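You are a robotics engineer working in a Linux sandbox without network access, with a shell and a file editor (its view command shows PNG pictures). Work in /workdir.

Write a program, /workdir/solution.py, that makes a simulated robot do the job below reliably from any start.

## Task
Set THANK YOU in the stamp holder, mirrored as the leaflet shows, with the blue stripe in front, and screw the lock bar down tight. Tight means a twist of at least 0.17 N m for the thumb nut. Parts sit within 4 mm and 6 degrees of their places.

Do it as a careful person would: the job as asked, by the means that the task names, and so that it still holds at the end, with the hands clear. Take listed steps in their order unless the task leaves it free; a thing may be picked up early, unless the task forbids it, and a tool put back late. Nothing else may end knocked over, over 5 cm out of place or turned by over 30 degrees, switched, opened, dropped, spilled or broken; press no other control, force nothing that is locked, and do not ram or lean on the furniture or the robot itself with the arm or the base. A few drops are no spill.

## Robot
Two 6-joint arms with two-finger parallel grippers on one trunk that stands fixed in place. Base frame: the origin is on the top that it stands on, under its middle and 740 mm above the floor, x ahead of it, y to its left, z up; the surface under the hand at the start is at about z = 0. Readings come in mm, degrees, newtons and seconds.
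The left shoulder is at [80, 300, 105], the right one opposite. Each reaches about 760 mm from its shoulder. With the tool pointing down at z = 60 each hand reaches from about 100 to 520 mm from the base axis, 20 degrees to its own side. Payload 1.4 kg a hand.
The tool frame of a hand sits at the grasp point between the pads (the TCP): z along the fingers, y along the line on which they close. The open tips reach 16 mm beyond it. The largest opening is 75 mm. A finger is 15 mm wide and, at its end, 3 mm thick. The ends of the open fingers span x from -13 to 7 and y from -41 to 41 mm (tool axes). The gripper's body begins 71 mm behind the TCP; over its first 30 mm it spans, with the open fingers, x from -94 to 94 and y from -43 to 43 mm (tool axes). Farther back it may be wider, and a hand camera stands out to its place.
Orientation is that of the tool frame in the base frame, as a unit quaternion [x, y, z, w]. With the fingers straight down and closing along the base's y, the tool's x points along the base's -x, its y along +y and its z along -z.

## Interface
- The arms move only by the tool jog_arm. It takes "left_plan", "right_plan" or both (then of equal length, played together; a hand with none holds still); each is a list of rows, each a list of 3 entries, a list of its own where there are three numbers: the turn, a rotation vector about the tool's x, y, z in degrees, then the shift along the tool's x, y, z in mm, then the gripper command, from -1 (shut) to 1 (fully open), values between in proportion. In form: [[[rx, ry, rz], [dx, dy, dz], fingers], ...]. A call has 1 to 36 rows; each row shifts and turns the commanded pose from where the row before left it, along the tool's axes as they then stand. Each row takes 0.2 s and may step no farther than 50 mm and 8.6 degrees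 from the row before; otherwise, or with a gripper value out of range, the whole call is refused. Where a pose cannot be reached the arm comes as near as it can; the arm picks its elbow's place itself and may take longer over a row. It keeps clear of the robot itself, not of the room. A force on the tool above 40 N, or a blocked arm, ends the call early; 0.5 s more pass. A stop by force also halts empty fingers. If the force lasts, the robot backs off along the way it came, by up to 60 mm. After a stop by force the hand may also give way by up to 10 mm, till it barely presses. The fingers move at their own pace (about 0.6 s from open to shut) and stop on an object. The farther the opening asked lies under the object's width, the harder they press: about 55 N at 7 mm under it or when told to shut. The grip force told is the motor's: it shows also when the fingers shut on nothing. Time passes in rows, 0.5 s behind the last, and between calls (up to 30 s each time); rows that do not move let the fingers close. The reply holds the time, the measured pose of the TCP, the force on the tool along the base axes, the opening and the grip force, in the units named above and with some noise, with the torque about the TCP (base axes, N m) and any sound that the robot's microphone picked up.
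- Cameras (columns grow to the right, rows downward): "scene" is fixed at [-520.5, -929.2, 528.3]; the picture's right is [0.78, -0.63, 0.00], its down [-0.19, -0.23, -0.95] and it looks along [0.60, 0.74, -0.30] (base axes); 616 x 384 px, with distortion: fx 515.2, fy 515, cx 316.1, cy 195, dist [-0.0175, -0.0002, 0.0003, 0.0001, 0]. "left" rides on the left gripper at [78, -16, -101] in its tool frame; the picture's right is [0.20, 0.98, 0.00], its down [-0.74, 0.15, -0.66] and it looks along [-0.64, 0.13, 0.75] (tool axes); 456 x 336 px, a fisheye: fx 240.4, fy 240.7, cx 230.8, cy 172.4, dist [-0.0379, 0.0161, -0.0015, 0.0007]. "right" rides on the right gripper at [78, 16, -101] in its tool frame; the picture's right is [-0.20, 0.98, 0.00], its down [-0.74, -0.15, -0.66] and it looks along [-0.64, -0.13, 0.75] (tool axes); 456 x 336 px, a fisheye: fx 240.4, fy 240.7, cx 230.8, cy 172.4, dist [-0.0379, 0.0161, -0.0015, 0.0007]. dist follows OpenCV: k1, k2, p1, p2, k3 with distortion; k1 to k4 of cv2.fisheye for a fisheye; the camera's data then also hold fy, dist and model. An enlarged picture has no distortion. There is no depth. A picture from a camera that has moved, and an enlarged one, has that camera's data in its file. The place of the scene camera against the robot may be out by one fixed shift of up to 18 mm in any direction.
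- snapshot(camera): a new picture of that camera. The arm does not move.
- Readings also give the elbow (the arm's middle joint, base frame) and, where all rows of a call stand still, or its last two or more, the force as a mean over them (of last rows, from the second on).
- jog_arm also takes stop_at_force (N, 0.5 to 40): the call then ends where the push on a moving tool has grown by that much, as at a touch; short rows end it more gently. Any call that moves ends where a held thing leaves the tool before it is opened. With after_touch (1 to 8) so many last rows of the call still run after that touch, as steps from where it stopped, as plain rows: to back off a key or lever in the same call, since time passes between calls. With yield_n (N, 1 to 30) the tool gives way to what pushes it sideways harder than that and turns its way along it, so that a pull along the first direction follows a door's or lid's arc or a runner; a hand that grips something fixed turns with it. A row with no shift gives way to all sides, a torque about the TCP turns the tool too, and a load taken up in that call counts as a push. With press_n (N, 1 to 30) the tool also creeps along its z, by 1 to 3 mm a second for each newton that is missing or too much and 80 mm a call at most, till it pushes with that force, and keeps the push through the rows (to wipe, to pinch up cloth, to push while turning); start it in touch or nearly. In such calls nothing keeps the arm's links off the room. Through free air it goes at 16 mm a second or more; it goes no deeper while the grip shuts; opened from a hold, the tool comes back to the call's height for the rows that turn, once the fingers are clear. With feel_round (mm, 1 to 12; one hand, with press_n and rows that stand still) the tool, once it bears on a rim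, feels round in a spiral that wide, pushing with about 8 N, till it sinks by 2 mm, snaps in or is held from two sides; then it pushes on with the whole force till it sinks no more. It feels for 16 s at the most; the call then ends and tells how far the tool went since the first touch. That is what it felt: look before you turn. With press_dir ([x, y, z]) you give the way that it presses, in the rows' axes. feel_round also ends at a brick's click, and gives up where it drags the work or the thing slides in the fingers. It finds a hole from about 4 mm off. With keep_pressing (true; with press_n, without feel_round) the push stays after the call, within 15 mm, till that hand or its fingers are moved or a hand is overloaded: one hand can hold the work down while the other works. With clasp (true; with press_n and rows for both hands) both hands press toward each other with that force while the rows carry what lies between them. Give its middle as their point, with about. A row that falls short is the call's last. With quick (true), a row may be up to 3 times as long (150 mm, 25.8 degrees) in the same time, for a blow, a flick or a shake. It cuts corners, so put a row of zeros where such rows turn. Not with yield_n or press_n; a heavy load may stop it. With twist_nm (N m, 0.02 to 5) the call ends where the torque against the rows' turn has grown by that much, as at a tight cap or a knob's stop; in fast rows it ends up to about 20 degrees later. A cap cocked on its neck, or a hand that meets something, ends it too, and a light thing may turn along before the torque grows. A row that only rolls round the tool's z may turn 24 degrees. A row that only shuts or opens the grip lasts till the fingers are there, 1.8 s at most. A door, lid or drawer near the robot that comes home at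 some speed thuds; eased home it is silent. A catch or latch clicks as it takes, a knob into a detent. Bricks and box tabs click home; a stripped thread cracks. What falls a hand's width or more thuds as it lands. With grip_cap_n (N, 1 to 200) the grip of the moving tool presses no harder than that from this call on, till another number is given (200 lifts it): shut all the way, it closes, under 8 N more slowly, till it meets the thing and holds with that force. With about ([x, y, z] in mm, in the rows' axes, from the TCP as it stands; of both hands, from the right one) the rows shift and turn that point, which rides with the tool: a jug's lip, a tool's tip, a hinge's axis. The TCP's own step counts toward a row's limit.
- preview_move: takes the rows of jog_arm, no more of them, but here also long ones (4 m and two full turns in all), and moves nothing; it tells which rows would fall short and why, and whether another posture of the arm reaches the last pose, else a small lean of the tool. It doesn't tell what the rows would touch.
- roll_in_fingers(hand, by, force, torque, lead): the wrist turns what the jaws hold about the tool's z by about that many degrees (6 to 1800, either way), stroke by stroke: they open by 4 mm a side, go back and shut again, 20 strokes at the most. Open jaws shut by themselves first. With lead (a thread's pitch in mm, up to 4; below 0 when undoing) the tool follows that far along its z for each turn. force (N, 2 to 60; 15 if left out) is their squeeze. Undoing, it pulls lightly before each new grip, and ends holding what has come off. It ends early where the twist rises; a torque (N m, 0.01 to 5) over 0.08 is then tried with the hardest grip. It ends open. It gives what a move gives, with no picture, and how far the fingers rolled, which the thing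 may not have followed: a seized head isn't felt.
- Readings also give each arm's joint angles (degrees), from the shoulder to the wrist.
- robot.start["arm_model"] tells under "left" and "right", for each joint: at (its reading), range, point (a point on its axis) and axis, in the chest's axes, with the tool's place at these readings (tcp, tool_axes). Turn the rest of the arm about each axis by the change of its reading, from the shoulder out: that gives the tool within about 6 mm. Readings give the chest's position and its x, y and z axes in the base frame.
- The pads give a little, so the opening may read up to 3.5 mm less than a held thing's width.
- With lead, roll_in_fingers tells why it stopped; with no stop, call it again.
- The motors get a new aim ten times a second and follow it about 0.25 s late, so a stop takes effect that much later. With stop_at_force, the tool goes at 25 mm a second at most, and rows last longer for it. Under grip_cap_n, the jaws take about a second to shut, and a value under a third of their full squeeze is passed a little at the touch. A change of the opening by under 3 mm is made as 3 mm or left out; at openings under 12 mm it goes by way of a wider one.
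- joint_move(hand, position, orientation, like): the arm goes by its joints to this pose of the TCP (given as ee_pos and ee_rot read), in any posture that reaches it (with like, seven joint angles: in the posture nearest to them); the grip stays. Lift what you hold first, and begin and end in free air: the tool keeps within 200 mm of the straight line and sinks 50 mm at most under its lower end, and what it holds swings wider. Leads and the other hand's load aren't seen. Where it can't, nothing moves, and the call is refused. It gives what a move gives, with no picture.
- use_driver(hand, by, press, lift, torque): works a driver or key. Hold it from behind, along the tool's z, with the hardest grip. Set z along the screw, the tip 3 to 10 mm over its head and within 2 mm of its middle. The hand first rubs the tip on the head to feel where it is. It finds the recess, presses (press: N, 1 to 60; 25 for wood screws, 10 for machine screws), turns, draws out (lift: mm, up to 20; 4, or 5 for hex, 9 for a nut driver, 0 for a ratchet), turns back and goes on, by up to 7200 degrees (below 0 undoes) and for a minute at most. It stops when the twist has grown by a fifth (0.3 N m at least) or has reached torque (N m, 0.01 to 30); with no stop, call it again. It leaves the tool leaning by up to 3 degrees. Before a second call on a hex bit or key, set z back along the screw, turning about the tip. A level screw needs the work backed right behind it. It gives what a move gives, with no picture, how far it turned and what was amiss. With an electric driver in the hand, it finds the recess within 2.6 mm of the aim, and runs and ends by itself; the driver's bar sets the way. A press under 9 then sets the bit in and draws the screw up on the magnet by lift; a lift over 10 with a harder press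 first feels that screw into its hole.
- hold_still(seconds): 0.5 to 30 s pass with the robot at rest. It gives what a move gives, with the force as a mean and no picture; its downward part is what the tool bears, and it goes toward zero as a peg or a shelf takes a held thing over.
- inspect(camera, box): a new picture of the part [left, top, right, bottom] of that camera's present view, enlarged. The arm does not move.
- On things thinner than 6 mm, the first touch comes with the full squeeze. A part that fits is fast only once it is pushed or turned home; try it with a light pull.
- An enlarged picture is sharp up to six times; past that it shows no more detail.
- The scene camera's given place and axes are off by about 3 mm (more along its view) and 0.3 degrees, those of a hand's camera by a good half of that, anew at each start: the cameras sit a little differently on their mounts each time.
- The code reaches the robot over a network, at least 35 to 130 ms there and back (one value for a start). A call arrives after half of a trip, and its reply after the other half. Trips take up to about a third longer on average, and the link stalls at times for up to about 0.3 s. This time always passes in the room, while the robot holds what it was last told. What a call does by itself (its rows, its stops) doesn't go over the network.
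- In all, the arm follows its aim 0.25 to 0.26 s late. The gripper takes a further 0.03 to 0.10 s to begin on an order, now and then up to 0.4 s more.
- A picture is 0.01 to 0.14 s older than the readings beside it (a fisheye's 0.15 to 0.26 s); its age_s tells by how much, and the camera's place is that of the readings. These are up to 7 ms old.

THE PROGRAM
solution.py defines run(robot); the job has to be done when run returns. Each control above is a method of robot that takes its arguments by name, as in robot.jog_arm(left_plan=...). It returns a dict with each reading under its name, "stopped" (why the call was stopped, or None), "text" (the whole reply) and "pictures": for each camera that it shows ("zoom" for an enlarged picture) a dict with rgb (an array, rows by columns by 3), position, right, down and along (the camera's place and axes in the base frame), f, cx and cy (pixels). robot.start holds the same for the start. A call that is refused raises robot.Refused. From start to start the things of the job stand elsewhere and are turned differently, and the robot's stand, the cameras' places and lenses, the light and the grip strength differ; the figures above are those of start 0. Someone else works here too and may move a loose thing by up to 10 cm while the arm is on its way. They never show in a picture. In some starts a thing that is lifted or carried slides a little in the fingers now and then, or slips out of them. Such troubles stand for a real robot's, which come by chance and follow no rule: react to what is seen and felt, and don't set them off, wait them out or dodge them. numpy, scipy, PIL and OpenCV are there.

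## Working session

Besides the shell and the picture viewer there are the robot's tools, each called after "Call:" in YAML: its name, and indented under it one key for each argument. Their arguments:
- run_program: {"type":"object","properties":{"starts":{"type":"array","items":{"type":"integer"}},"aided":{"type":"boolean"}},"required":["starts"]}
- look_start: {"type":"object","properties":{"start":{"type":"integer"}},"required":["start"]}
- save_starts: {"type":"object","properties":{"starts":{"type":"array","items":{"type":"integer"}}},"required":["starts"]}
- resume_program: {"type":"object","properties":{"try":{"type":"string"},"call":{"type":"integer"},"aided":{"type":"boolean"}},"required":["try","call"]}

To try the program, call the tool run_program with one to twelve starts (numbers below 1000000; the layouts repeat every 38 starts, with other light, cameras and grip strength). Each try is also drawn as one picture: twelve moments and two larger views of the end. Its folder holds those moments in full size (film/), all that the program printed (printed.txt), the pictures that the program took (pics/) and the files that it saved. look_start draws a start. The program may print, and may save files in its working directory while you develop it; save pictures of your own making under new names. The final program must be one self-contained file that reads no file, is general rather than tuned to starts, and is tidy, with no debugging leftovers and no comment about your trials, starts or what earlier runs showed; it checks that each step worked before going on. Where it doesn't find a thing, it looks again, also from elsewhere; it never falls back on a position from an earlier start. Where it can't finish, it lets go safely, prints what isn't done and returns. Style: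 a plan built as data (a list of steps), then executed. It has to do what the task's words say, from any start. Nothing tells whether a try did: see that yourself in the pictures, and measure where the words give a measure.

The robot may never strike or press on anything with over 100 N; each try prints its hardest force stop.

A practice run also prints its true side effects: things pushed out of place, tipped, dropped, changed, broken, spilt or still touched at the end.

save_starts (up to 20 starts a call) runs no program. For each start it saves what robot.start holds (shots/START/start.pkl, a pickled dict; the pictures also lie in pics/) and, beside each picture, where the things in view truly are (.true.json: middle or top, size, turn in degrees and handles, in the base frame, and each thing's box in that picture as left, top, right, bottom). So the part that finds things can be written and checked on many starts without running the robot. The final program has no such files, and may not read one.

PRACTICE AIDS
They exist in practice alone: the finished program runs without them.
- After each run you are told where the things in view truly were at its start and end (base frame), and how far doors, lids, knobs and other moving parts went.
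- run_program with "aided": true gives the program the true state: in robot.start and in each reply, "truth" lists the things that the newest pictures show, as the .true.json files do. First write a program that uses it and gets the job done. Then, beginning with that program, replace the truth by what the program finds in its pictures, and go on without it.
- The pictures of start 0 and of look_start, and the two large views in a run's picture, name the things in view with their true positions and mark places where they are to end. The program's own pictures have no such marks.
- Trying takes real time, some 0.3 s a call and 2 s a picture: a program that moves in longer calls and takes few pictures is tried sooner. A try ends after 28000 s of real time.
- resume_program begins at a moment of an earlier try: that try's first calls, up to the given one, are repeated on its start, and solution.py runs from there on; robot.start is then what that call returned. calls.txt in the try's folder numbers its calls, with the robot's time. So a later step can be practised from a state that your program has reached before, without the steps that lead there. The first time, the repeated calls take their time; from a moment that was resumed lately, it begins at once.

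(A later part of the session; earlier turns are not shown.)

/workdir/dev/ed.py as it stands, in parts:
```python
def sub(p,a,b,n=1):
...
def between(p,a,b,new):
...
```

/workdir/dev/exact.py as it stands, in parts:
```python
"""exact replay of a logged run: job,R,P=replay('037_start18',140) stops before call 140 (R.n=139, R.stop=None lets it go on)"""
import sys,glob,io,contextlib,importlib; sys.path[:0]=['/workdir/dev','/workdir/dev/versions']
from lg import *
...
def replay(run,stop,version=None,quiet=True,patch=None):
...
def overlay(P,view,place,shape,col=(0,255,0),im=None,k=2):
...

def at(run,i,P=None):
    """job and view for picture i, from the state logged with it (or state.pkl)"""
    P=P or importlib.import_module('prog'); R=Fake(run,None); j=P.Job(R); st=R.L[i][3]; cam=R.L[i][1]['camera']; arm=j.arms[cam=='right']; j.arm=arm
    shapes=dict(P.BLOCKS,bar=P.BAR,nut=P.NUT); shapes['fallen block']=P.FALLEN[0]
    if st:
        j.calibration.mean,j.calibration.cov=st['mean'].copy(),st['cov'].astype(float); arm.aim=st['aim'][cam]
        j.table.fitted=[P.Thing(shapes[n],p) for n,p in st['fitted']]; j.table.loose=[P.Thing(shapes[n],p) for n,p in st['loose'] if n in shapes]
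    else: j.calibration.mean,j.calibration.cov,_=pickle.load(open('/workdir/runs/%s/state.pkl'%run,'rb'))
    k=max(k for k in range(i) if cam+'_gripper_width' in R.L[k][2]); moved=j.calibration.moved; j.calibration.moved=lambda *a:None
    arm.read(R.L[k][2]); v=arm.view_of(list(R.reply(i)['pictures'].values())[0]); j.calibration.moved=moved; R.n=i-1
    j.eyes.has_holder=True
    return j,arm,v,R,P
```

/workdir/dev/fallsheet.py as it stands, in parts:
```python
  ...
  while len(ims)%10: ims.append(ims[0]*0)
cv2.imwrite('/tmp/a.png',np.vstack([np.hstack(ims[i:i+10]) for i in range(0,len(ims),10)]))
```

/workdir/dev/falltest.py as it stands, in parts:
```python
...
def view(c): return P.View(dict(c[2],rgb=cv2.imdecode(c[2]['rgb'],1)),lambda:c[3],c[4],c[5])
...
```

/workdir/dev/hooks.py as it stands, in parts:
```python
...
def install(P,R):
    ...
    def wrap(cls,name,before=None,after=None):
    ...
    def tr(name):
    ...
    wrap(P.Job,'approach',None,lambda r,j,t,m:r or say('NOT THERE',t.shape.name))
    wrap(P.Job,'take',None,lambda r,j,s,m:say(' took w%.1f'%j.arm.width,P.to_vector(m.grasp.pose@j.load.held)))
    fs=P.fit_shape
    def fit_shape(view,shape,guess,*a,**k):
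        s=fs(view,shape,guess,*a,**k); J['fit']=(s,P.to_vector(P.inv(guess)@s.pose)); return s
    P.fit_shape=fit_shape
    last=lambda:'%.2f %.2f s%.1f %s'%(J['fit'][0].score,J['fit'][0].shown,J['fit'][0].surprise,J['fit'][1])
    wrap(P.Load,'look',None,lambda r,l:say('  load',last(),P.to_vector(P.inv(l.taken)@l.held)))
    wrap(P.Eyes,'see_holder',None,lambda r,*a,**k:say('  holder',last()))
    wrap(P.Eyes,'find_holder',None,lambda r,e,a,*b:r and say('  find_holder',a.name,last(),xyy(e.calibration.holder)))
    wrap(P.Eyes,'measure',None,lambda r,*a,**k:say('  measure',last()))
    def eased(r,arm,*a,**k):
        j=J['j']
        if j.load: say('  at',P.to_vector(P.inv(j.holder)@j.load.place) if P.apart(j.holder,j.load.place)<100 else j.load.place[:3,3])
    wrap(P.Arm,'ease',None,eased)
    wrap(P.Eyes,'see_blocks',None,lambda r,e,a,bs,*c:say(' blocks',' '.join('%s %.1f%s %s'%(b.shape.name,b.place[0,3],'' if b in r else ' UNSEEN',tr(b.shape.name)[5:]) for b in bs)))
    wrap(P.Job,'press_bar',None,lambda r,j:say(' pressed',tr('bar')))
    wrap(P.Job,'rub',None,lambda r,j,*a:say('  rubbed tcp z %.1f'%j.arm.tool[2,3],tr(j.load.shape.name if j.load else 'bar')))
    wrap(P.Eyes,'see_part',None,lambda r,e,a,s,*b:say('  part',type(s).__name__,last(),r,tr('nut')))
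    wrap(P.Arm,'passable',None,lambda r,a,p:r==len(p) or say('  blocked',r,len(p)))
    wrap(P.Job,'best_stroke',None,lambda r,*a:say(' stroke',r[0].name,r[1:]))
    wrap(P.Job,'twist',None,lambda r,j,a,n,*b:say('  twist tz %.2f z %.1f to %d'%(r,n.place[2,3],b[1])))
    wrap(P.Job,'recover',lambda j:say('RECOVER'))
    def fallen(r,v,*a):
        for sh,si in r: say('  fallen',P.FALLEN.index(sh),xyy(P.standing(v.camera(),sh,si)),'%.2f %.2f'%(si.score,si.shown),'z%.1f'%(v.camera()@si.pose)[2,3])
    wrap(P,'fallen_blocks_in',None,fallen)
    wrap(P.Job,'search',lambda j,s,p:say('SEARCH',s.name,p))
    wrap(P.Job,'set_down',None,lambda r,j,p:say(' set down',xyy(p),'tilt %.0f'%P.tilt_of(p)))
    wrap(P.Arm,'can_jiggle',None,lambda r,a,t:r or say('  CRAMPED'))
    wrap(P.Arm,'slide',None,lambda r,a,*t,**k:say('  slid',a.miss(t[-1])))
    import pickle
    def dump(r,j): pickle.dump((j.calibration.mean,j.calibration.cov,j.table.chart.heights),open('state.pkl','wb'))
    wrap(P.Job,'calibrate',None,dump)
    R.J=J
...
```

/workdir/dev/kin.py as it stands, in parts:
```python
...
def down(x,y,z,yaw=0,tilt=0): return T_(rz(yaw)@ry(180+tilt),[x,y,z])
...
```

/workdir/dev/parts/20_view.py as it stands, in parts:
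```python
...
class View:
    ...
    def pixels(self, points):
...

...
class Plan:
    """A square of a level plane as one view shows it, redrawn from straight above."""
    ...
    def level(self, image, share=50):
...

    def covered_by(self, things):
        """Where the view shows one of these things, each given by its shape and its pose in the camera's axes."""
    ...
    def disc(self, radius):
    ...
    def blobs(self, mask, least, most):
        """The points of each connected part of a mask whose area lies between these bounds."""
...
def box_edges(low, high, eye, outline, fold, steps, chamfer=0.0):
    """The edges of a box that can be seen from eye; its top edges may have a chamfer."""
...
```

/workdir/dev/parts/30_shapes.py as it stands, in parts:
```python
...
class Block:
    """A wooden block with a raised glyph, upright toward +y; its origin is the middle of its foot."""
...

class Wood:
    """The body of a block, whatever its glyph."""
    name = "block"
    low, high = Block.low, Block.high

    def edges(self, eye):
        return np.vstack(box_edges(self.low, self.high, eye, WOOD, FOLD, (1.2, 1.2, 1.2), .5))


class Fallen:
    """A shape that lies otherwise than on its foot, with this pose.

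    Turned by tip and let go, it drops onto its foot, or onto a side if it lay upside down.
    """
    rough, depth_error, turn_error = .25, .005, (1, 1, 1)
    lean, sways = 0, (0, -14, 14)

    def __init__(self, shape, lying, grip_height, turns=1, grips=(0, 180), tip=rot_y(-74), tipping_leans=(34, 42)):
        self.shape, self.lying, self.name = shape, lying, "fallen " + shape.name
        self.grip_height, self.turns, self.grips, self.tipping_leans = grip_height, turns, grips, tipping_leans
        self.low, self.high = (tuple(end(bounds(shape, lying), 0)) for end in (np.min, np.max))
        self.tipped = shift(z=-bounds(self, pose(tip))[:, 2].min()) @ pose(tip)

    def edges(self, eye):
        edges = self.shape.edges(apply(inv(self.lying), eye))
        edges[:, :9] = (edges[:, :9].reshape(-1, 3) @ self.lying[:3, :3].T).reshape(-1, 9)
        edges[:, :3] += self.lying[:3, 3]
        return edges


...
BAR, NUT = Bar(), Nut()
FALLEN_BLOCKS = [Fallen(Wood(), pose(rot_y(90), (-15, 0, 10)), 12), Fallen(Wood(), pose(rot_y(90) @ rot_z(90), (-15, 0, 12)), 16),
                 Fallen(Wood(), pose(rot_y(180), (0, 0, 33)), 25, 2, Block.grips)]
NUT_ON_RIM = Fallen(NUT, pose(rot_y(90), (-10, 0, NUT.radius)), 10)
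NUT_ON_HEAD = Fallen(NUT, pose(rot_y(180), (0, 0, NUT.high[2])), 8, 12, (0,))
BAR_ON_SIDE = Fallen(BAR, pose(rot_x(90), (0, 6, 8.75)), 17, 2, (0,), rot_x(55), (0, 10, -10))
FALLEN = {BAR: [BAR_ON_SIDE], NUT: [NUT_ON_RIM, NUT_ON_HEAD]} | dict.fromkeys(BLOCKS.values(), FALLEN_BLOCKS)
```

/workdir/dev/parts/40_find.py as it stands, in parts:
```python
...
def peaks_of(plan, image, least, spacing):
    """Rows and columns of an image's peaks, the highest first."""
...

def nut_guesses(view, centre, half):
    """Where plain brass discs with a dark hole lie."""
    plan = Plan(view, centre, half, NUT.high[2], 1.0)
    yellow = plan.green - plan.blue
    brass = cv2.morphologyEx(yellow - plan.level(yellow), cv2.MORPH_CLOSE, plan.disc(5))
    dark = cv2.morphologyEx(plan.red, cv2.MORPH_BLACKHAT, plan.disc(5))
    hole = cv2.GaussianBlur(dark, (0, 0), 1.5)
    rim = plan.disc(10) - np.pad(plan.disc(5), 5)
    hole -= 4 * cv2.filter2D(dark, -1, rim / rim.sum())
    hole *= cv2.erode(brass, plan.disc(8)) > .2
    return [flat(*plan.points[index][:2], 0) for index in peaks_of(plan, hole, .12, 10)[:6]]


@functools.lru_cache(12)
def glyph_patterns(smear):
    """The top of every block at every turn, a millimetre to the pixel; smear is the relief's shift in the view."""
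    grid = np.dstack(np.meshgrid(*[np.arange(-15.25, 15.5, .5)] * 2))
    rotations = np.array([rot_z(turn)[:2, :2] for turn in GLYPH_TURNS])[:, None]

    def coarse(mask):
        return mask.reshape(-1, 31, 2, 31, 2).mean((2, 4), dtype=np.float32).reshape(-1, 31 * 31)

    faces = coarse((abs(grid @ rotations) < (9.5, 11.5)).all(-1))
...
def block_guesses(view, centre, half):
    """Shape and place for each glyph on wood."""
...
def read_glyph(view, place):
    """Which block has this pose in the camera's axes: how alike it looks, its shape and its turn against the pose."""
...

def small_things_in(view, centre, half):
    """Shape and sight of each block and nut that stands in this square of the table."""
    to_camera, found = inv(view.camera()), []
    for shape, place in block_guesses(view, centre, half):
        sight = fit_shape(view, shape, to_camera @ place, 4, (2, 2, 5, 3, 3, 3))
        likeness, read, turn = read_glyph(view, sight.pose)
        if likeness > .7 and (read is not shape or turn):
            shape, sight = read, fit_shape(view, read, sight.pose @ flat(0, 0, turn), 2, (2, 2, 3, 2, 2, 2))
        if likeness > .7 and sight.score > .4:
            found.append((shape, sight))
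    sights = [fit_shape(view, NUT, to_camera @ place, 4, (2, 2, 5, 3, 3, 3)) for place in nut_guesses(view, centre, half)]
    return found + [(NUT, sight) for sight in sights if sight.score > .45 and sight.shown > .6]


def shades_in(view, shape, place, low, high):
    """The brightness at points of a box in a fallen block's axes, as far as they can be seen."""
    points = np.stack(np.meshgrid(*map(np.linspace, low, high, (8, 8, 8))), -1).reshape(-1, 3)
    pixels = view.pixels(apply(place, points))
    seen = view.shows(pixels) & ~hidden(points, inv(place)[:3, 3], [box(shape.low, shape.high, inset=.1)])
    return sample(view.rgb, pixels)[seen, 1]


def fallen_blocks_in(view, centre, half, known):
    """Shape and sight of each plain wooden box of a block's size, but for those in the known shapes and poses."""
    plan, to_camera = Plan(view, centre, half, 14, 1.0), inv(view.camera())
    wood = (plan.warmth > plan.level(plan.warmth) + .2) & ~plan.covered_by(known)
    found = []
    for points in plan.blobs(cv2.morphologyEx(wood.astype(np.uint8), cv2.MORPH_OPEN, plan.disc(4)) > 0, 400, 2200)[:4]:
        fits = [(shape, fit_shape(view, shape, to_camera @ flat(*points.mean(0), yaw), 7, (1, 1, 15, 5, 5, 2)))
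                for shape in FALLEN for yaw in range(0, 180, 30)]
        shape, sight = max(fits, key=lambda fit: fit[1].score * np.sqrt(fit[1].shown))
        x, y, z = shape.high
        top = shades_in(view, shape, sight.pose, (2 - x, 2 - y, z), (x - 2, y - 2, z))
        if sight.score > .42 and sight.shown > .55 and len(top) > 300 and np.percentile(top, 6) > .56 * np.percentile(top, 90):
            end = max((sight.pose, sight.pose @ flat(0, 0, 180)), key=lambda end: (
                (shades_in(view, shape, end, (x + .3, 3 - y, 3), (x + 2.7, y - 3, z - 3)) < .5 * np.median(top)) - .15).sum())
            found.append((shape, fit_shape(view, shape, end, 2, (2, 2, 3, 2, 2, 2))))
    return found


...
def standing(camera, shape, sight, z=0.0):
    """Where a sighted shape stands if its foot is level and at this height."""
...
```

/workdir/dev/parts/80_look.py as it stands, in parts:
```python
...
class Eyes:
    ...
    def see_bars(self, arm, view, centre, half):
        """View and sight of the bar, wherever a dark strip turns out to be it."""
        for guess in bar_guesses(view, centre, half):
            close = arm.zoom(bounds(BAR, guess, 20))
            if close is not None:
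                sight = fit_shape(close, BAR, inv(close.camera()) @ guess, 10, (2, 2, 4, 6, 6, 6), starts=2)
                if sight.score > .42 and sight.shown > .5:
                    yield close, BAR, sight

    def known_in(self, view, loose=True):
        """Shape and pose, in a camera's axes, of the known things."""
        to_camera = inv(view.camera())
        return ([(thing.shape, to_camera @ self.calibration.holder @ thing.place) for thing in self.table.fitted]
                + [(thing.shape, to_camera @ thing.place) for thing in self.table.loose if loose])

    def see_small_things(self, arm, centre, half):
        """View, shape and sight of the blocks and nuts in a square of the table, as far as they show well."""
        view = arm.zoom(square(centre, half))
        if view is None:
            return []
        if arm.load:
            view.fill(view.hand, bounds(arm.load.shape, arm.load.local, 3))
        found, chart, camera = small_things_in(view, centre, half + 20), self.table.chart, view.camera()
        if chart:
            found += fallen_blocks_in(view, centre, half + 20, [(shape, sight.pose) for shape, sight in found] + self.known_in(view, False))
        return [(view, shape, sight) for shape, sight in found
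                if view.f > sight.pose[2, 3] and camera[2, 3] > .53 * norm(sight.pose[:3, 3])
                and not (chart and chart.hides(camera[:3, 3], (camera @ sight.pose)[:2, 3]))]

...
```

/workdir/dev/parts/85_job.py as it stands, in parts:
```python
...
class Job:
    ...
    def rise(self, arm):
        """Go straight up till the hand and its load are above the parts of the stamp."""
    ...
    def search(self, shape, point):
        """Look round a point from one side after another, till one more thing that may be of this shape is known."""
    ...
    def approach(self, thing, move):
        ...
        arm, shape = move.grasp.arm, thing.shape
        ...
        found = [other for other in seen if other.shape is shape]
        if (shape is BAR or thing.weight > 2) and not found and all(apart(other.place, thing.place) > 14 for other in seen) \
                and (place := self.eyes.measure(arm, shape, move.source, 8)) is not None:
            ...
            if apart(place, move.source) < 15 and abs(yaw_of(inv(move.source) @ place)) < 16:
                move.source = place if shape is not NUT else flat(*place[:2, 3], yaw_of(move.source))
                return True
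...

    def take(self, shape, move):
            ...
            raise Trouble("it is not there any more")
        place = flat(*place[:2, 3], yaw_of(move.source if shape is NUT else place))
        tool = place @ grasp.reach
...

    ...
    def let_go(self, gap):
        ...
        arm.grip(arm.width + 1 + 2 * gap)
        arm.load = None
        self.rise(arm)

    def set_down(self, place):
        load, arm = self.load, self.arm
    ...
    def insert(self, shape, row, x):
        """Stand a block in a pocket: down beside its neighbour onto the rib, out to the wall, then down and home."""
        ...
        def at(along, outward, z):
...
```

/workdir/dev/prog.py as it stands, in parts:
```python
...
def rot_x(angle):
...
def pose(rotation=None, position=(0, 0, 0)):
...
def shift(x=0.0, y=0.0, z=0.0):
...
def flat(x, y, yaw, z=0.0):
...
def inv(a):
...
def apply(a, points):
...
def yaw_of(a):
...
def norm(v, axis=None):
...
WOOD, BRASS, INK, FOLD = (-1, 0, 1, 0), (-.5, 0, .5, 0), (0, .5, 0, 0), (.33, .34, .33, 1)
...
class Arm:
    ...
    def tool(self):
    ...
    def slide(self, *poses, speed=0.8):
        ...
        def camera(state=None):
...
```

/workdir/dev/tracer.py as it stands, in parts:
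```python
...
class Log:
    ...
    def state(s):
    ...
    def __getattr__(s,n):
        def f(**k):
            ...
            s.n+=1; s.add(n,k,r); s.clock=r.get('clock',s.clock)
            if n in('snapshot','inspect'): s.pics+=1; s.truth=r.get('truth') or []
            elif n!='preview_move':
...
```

```bash
cd /workdir; python - <<'E'
import sys; sys.path.insert(0,'dev')
from ed import *
between('30_shapes.py','class Wood:','class Fallen:','''class Wood:
    """The body of a block as a plain box, whatever its glyph; on a side, the glyph is at its +x end."""
    name = "block"

    def __init__(self, length, width, top, bottom=0):
        self.low, self.high = (-length / 2, -width / 2, bottom), (length / 2, width / 2, top)

    def edges(self, eye):
        return np.vstack(box_edges(self.low, self.high, eye, WOOD, FOLD, (1.2, 1.2, 5), .5))


''')
between('30_shapes.py','FALLEN_BLOCKS = ','NUT_ON_RIM = ','''FALLEN_BLOCKS = [Fallen(Wood(30, 24, 20), pose(), 12), Fallen(Wood(30, 20, 24), pose(), 16),
                 Fallen(Wood(20, 24, 33, 3), pose(), 25, 2, Block.grips)]
''')
sub('30_shapes.py','rot_x(55)','rot_x(48)')
sub('30_shapes.py','''    """A shape that lies otherwise than on its foot, with this pose.

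    Turned by tip and let go, it drops onto its foot, or onto a side if it lay upside down.''','''    """A shape that is not on its foot, but has the pose lying.

    Turned by tip and let go, it drops onto its foot, or onto a side if it was upside down.''')
sub('40_find.py','for shape in FALLEN for yaw','for shape in FALLEN_BLOCKS for yaw')
between('40_find.py','def nut_guesses(','@functools.lru_cache(12)','''def nut_guesses(view, centre, half):
    """Where plain brass discs with a dark hole lie."""
    plan = Plan(view, centre, half, NUT.high[2], 1.0)
    yellow = plan.green - plan.blue
    brass = cv2.morphologyEx(yellow - plan.level(yellow), cv2.MORPH_CLOSE, plan.disc(5))
    dark = cv2.morphologyEx(plan.red, cv2.MORPH_BLACKHAT, plan.disc(5))
    hole = cv2.GaussianBlur(dark, (0, 0), 1.5)
    rim = plan.disc(10) - np.pad(plan.disc(5), 5)
    hole -= 4 * cv2.filter2D(dark, -1, rim / rim.sum())
    hole *= cv2.erode(brass, plan.disc(8)) > .2
    return [flat(*plan.points[index][:2], 0) for index in peaks_of(plan, hole, .12, 10)[:6]]


def brass_spots(view, centre, half, known):
    """Middles of the patches of brass of a nut's size, but for those in the known shapes and poses."""
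    plan = Plan(view, centre, half, 10, 1.0)
    yellow = plan.green - plan.blue
    brass = ((yellow > plan.level(yellow) + .35) & ~plan.covered_by(known)).astype(np.uint8)
    return [points.mean(0) for points in plan.blobs(cv2.morphologyEx(brass, cv2.MORPH_OPEN, plan.disc(3)) > 0, 200, 1100)]


''')
between('40_find.py','def small_things_in(','def shades_in(','''def blocks_in(view, centre, half):
    """Shape and sight of each block that stands in this square of the table."""
    to_camera, found = inv(view.camera()), []
    for shape, place in block_guesses(view, centre, half):
        sight = fit_shape(view, shape, to_camera @ place, 4, (2, 2, 5, 3, 3, 3))
        likeness, read, turn = read_glyph(view, sight.pose)
        if likeness > .7 and (read is not shape or turn):
            shape, sight = read, fit_shape(view, read, sight.pose @ flat(0, 0, turn), 2, (2, 2, 3, 2, 2, 2))
        if likeness > .7 and sight.score > .4:
            found.append((shape, sight))
    return found


def nuts_in(view, centre, half):
    """Shape and sight of each nut in this square of the table that may be upright."""
    sights = [fit_shape(view, NUT, inv(view.camera()) @ place, 4, (2, 2, 5, 3, 3, 3)) for place in nut_guesses(view, centre, half)]
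    return [(NUT, sight) for sight in sights if sight.score > .45 and sight.shown > .6]


def any_nuts_in(view, centre, half, known):
    """Shape and sight of each nut, however it lies, but for those in the known shapes and poses."""
    to_camera, found = inv(view.camera()), nuts_in(view, centre, half)
    for spot in brass_spots(view, centre, half, known)[:4]:
        upright = [fit for fit in found if fit[0] is NUT and norm((view.camera() @ fit[1].pose)[:2, 3] - spot) < 15]
        guesses = [(NUT_ON_HEAD, flat(*spot, 0))] + [(NUT_ON_RIM, flat(*spot, yaw) @ shift(2.5)) for yaw in range(0, 360, 30)]
        shape, sight = max(((shape, fit_shape(view, shape, to_camera @ place, 5, (1, 1, 15, 4, 4, 2))) for shape, place in guesses),
                           key=lambda fit: fit[1].score)
        if sight.shown > .6 and sight.score > max([.5] + [other.score + .03 for _, other in upright]):
            found = [fit for fit in found if all(fit is not other for other in upright)] + [(shape, sight)]
    return found


''')
sub('80_look.py','''        found, chart, camera = small_things_in(view, centre, half + 20), self.table.chart, view.camera()
        if chart:
            found += fallen_blocks_in(view, centre, half + 20, [(shape, sight.pose) for shape, sight in found] + self.known_in(view, False))
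''','''        found, chart, camera = blocks_in(view, centre, half + 20), self.table.chart, view.camera()
        for finder in (any_nuts_in, fallen_blocks_in) if chart else ():
            found += finder(view, centre, half + 20, [(shape, sight.pose) for shape, sight in found] + self.known_in(view, False))
        if not chart:
            found += nuts_in(view, centre, half + 20)
''')
between('80_look.py','''                sight = fit_shape(close, BAR,''','    def known_in(','''                sight, shape = max(((fit_shape(close, shape, inv(close.camera()) @ guess, 10, (2, 2, 4, 6, 6, 6), starts=2), shape)
                                    for shape in [BAR] + FALLEN[BAR] * bool(self.table.chart)), key=lambda fit: fit[0].score)
                if sight.score > .42 and sight.shown > .5:
                    yield close, shape, sight

''')
sub('85_job.py','if (shape is BAR or thing.weight > 2)','if (shape in (BAR, BAR_ON_SIDE) or thing.weight > 2)')
sub('85_job.py','move.source = place if shape is not NUT else flat(*place[:2, 3], yaw_of(move.source))','move.source = flat(*place[:2, 3], yaw_of(move.source if shape in ROUND else place))')
sub('85_job.py','yaw_of(move.source if shape is NUT else place)','yaw_of(move.source if shape in ROUND else place)')
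sub('30_shapes.py','FALLEN = {BAR','ROUND = (NUT, NUT_ON_HEAD)\nFALLEN = {BAR')
sub('85_job.py','''        arm.load = None
        self.rise(arm)''','''        arm.load = None
        if abs(arm.tool[2, 1]) > .6:    # one finger is under the thing
            arm.slide(arm.tool @ shift(z=-15), speed=.2)
        self.rise(arm)''')
s=open('dev/hooks.py').read()
s=s.replace("""        for sh,si in r: say('  fallen',P.FALLEN.index(sh),""","""        for sh,si in r: say('  fallen',sh.name,'%.0f'%sh.high[2],""").replace("    wrap(P,'fallen_blocks_in',None,fallen)","    wrap(P,'fallen_blocks_in',None,fallen); wrap(P,'any_nuts_in',None,lambda r,*a:fallen([f for f in r if f[0] is not P.NUT],*a))")
s=s.replace("wrap(P.Job,'press_bar',None,lambda r,j:say(' pressed',tr('bar')))","wrap(P.Job,'bar_is_down',None,lambda r,j:say(' bar down',r,tr('bar'))); wrap(P.Job,'work_down',None,lambda r,j,x:say(' worked',x,tr('bar')))")
s=s.replace("wrap(P.Eyes,'see_holder',None,lambda r,*a,**k:say('  holder',last()))","wrap(P.Eyes,'see_holder',None,lambda r,*a,**k:say('  holder',last(),'' if r else 'UNSEEN'))")
open('dev/hooks.py','w').write(s)
s=open('dev/tracer.py').read()
s=s.replace("            if n in('snapshot','inspect'): s.pics+=1; s.truth=r.get('truth') or []","            s.truth=r.get('truth') or s.truth\n            if n in('snapshot','inspect'): s.pics+=1")
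open('dev/tracer.py','w').write(s)
E
python dev/build.py; python - <<'E'
import sys; sys.path.insert(0,'/workdir/dev')
from exact import *
import re,time
run='037_start26'
n=int(re.search(r'(\d+) +\d+ ===== turn',open('runs/%s/out.txt'%run).read())[1])
j,R,P=replay(run,n); print(R.off); pickle.dump((j.calibration.mean,j.calibration.cov,0),open('runs/%s/state.pkl'%run,'wb'))
ims=[]
for i in [i for i in range(850,910) if R.L[i][0]=='inspect']:
    j,arm,v,R,P=at(run,i); t=time.time()
    c=np.array([396,-188.]); f=P.any_nuts_in(v,c,60,[])
    print(i,len(P.brass_spots(v,c,60,[])),[(s.name,s.high[2],round(si.score,2),round(si.shown,2),P.standing(v.camera(),s,si)[:2,3],round(P.yaw_of(v.camera()@si.pose))) for s,si in f],[round(si.score,2) for s,si in P.nuts_in(v,c,60)],'%.1f'%(time.time()-t))
    for s,si in f:
        im=overlay(P,v,si.pose,s,k=3); x,y=np.clip((v.pixels(P.apply(si.pose,(0,0,10)))*3).astype(int),180,1368-180); ims.append(im[y-180:y+180,x-180:x+180])
cv2.imwrite('/tmp/a.png',np.hstack(ims[:5])); print('ok')
E
```

```text
0Traceback (most recent call last):
  File "<stdin>", line 9, in <module>
  File "/workdir/dev/exact.py", line 50, in at
    shapes=dict(P.BLOCKS,bar=P.BAR,nut=P.NUT); shapes['fallen block']=P.FALLEN[0]
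                                                                      ~~~~~~~~^^^
KeyError: 0
```

```bash
cd /workdir; ls dev dev/parts dev/versions; wc -l dev/parts/*
```

```text
dev:
__pycache__
ba0.py
barlog.py
blocks.pkl
body2.pkl
bodyfit.py
bodyfit2.py
bodyfit3.py
bodyfit4.py
bodyfit5.py
bodyfit6.py
build.py
cal1.pkl
cal1.py
cal2.py
cal3.pkl
cal3.py
cal4.py
chartv.py
close.pkl
d0.py
d1.py
d2.py
d3.py
d4.py
d5.py
d6.py
d7.py
d8.py
d9.py
e1.py
e2.py
e3.py
e4.py
e5.py
e6.py
ed.py
ex.py
exact.py
exp.py
fallset.py
fallsheet.py
fallsum.py
falltest.py
hard.py
hooks.py
inslog.py
kin.py
leads.py
leaf.py
lg.py
logw.py
offl.py
parts
parts_030
parts_033
pics.py
plantest.py
plot.py
prog.py
prog033.py
rep.py
replay.py
sheet.py
sol_026.py
t1.py
t2.py
tracer.py
versions
vis.py
x_body.py
x_drop.py
x_fall.py
x_probe.py

dev/parts:
10_geometry.py
20_view.py
30_shapes.py
40_find.py
50_calibration.py
60_arm.py
70_table.py
75_plan.py
80_look.py
85_job.py
90_run.py

dev/versions:
v037.py
   190 dev/parts/10_geometry.py
   256 dev/parts/20_view.py
   208 dev/parts/30_shapes.py
   206 dev/parts/40_find.py
    88 dev/parts/50_calibration.py
   249 dev/parts/60_arm.py
   121 dev/parts/70_table.py
   178 dev/parts/75_plan.py
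   221 dev/parts/80_look.py
   581 dev/parts/85_job.py
    52 dev/parts/90_run.py
  2350 total
```

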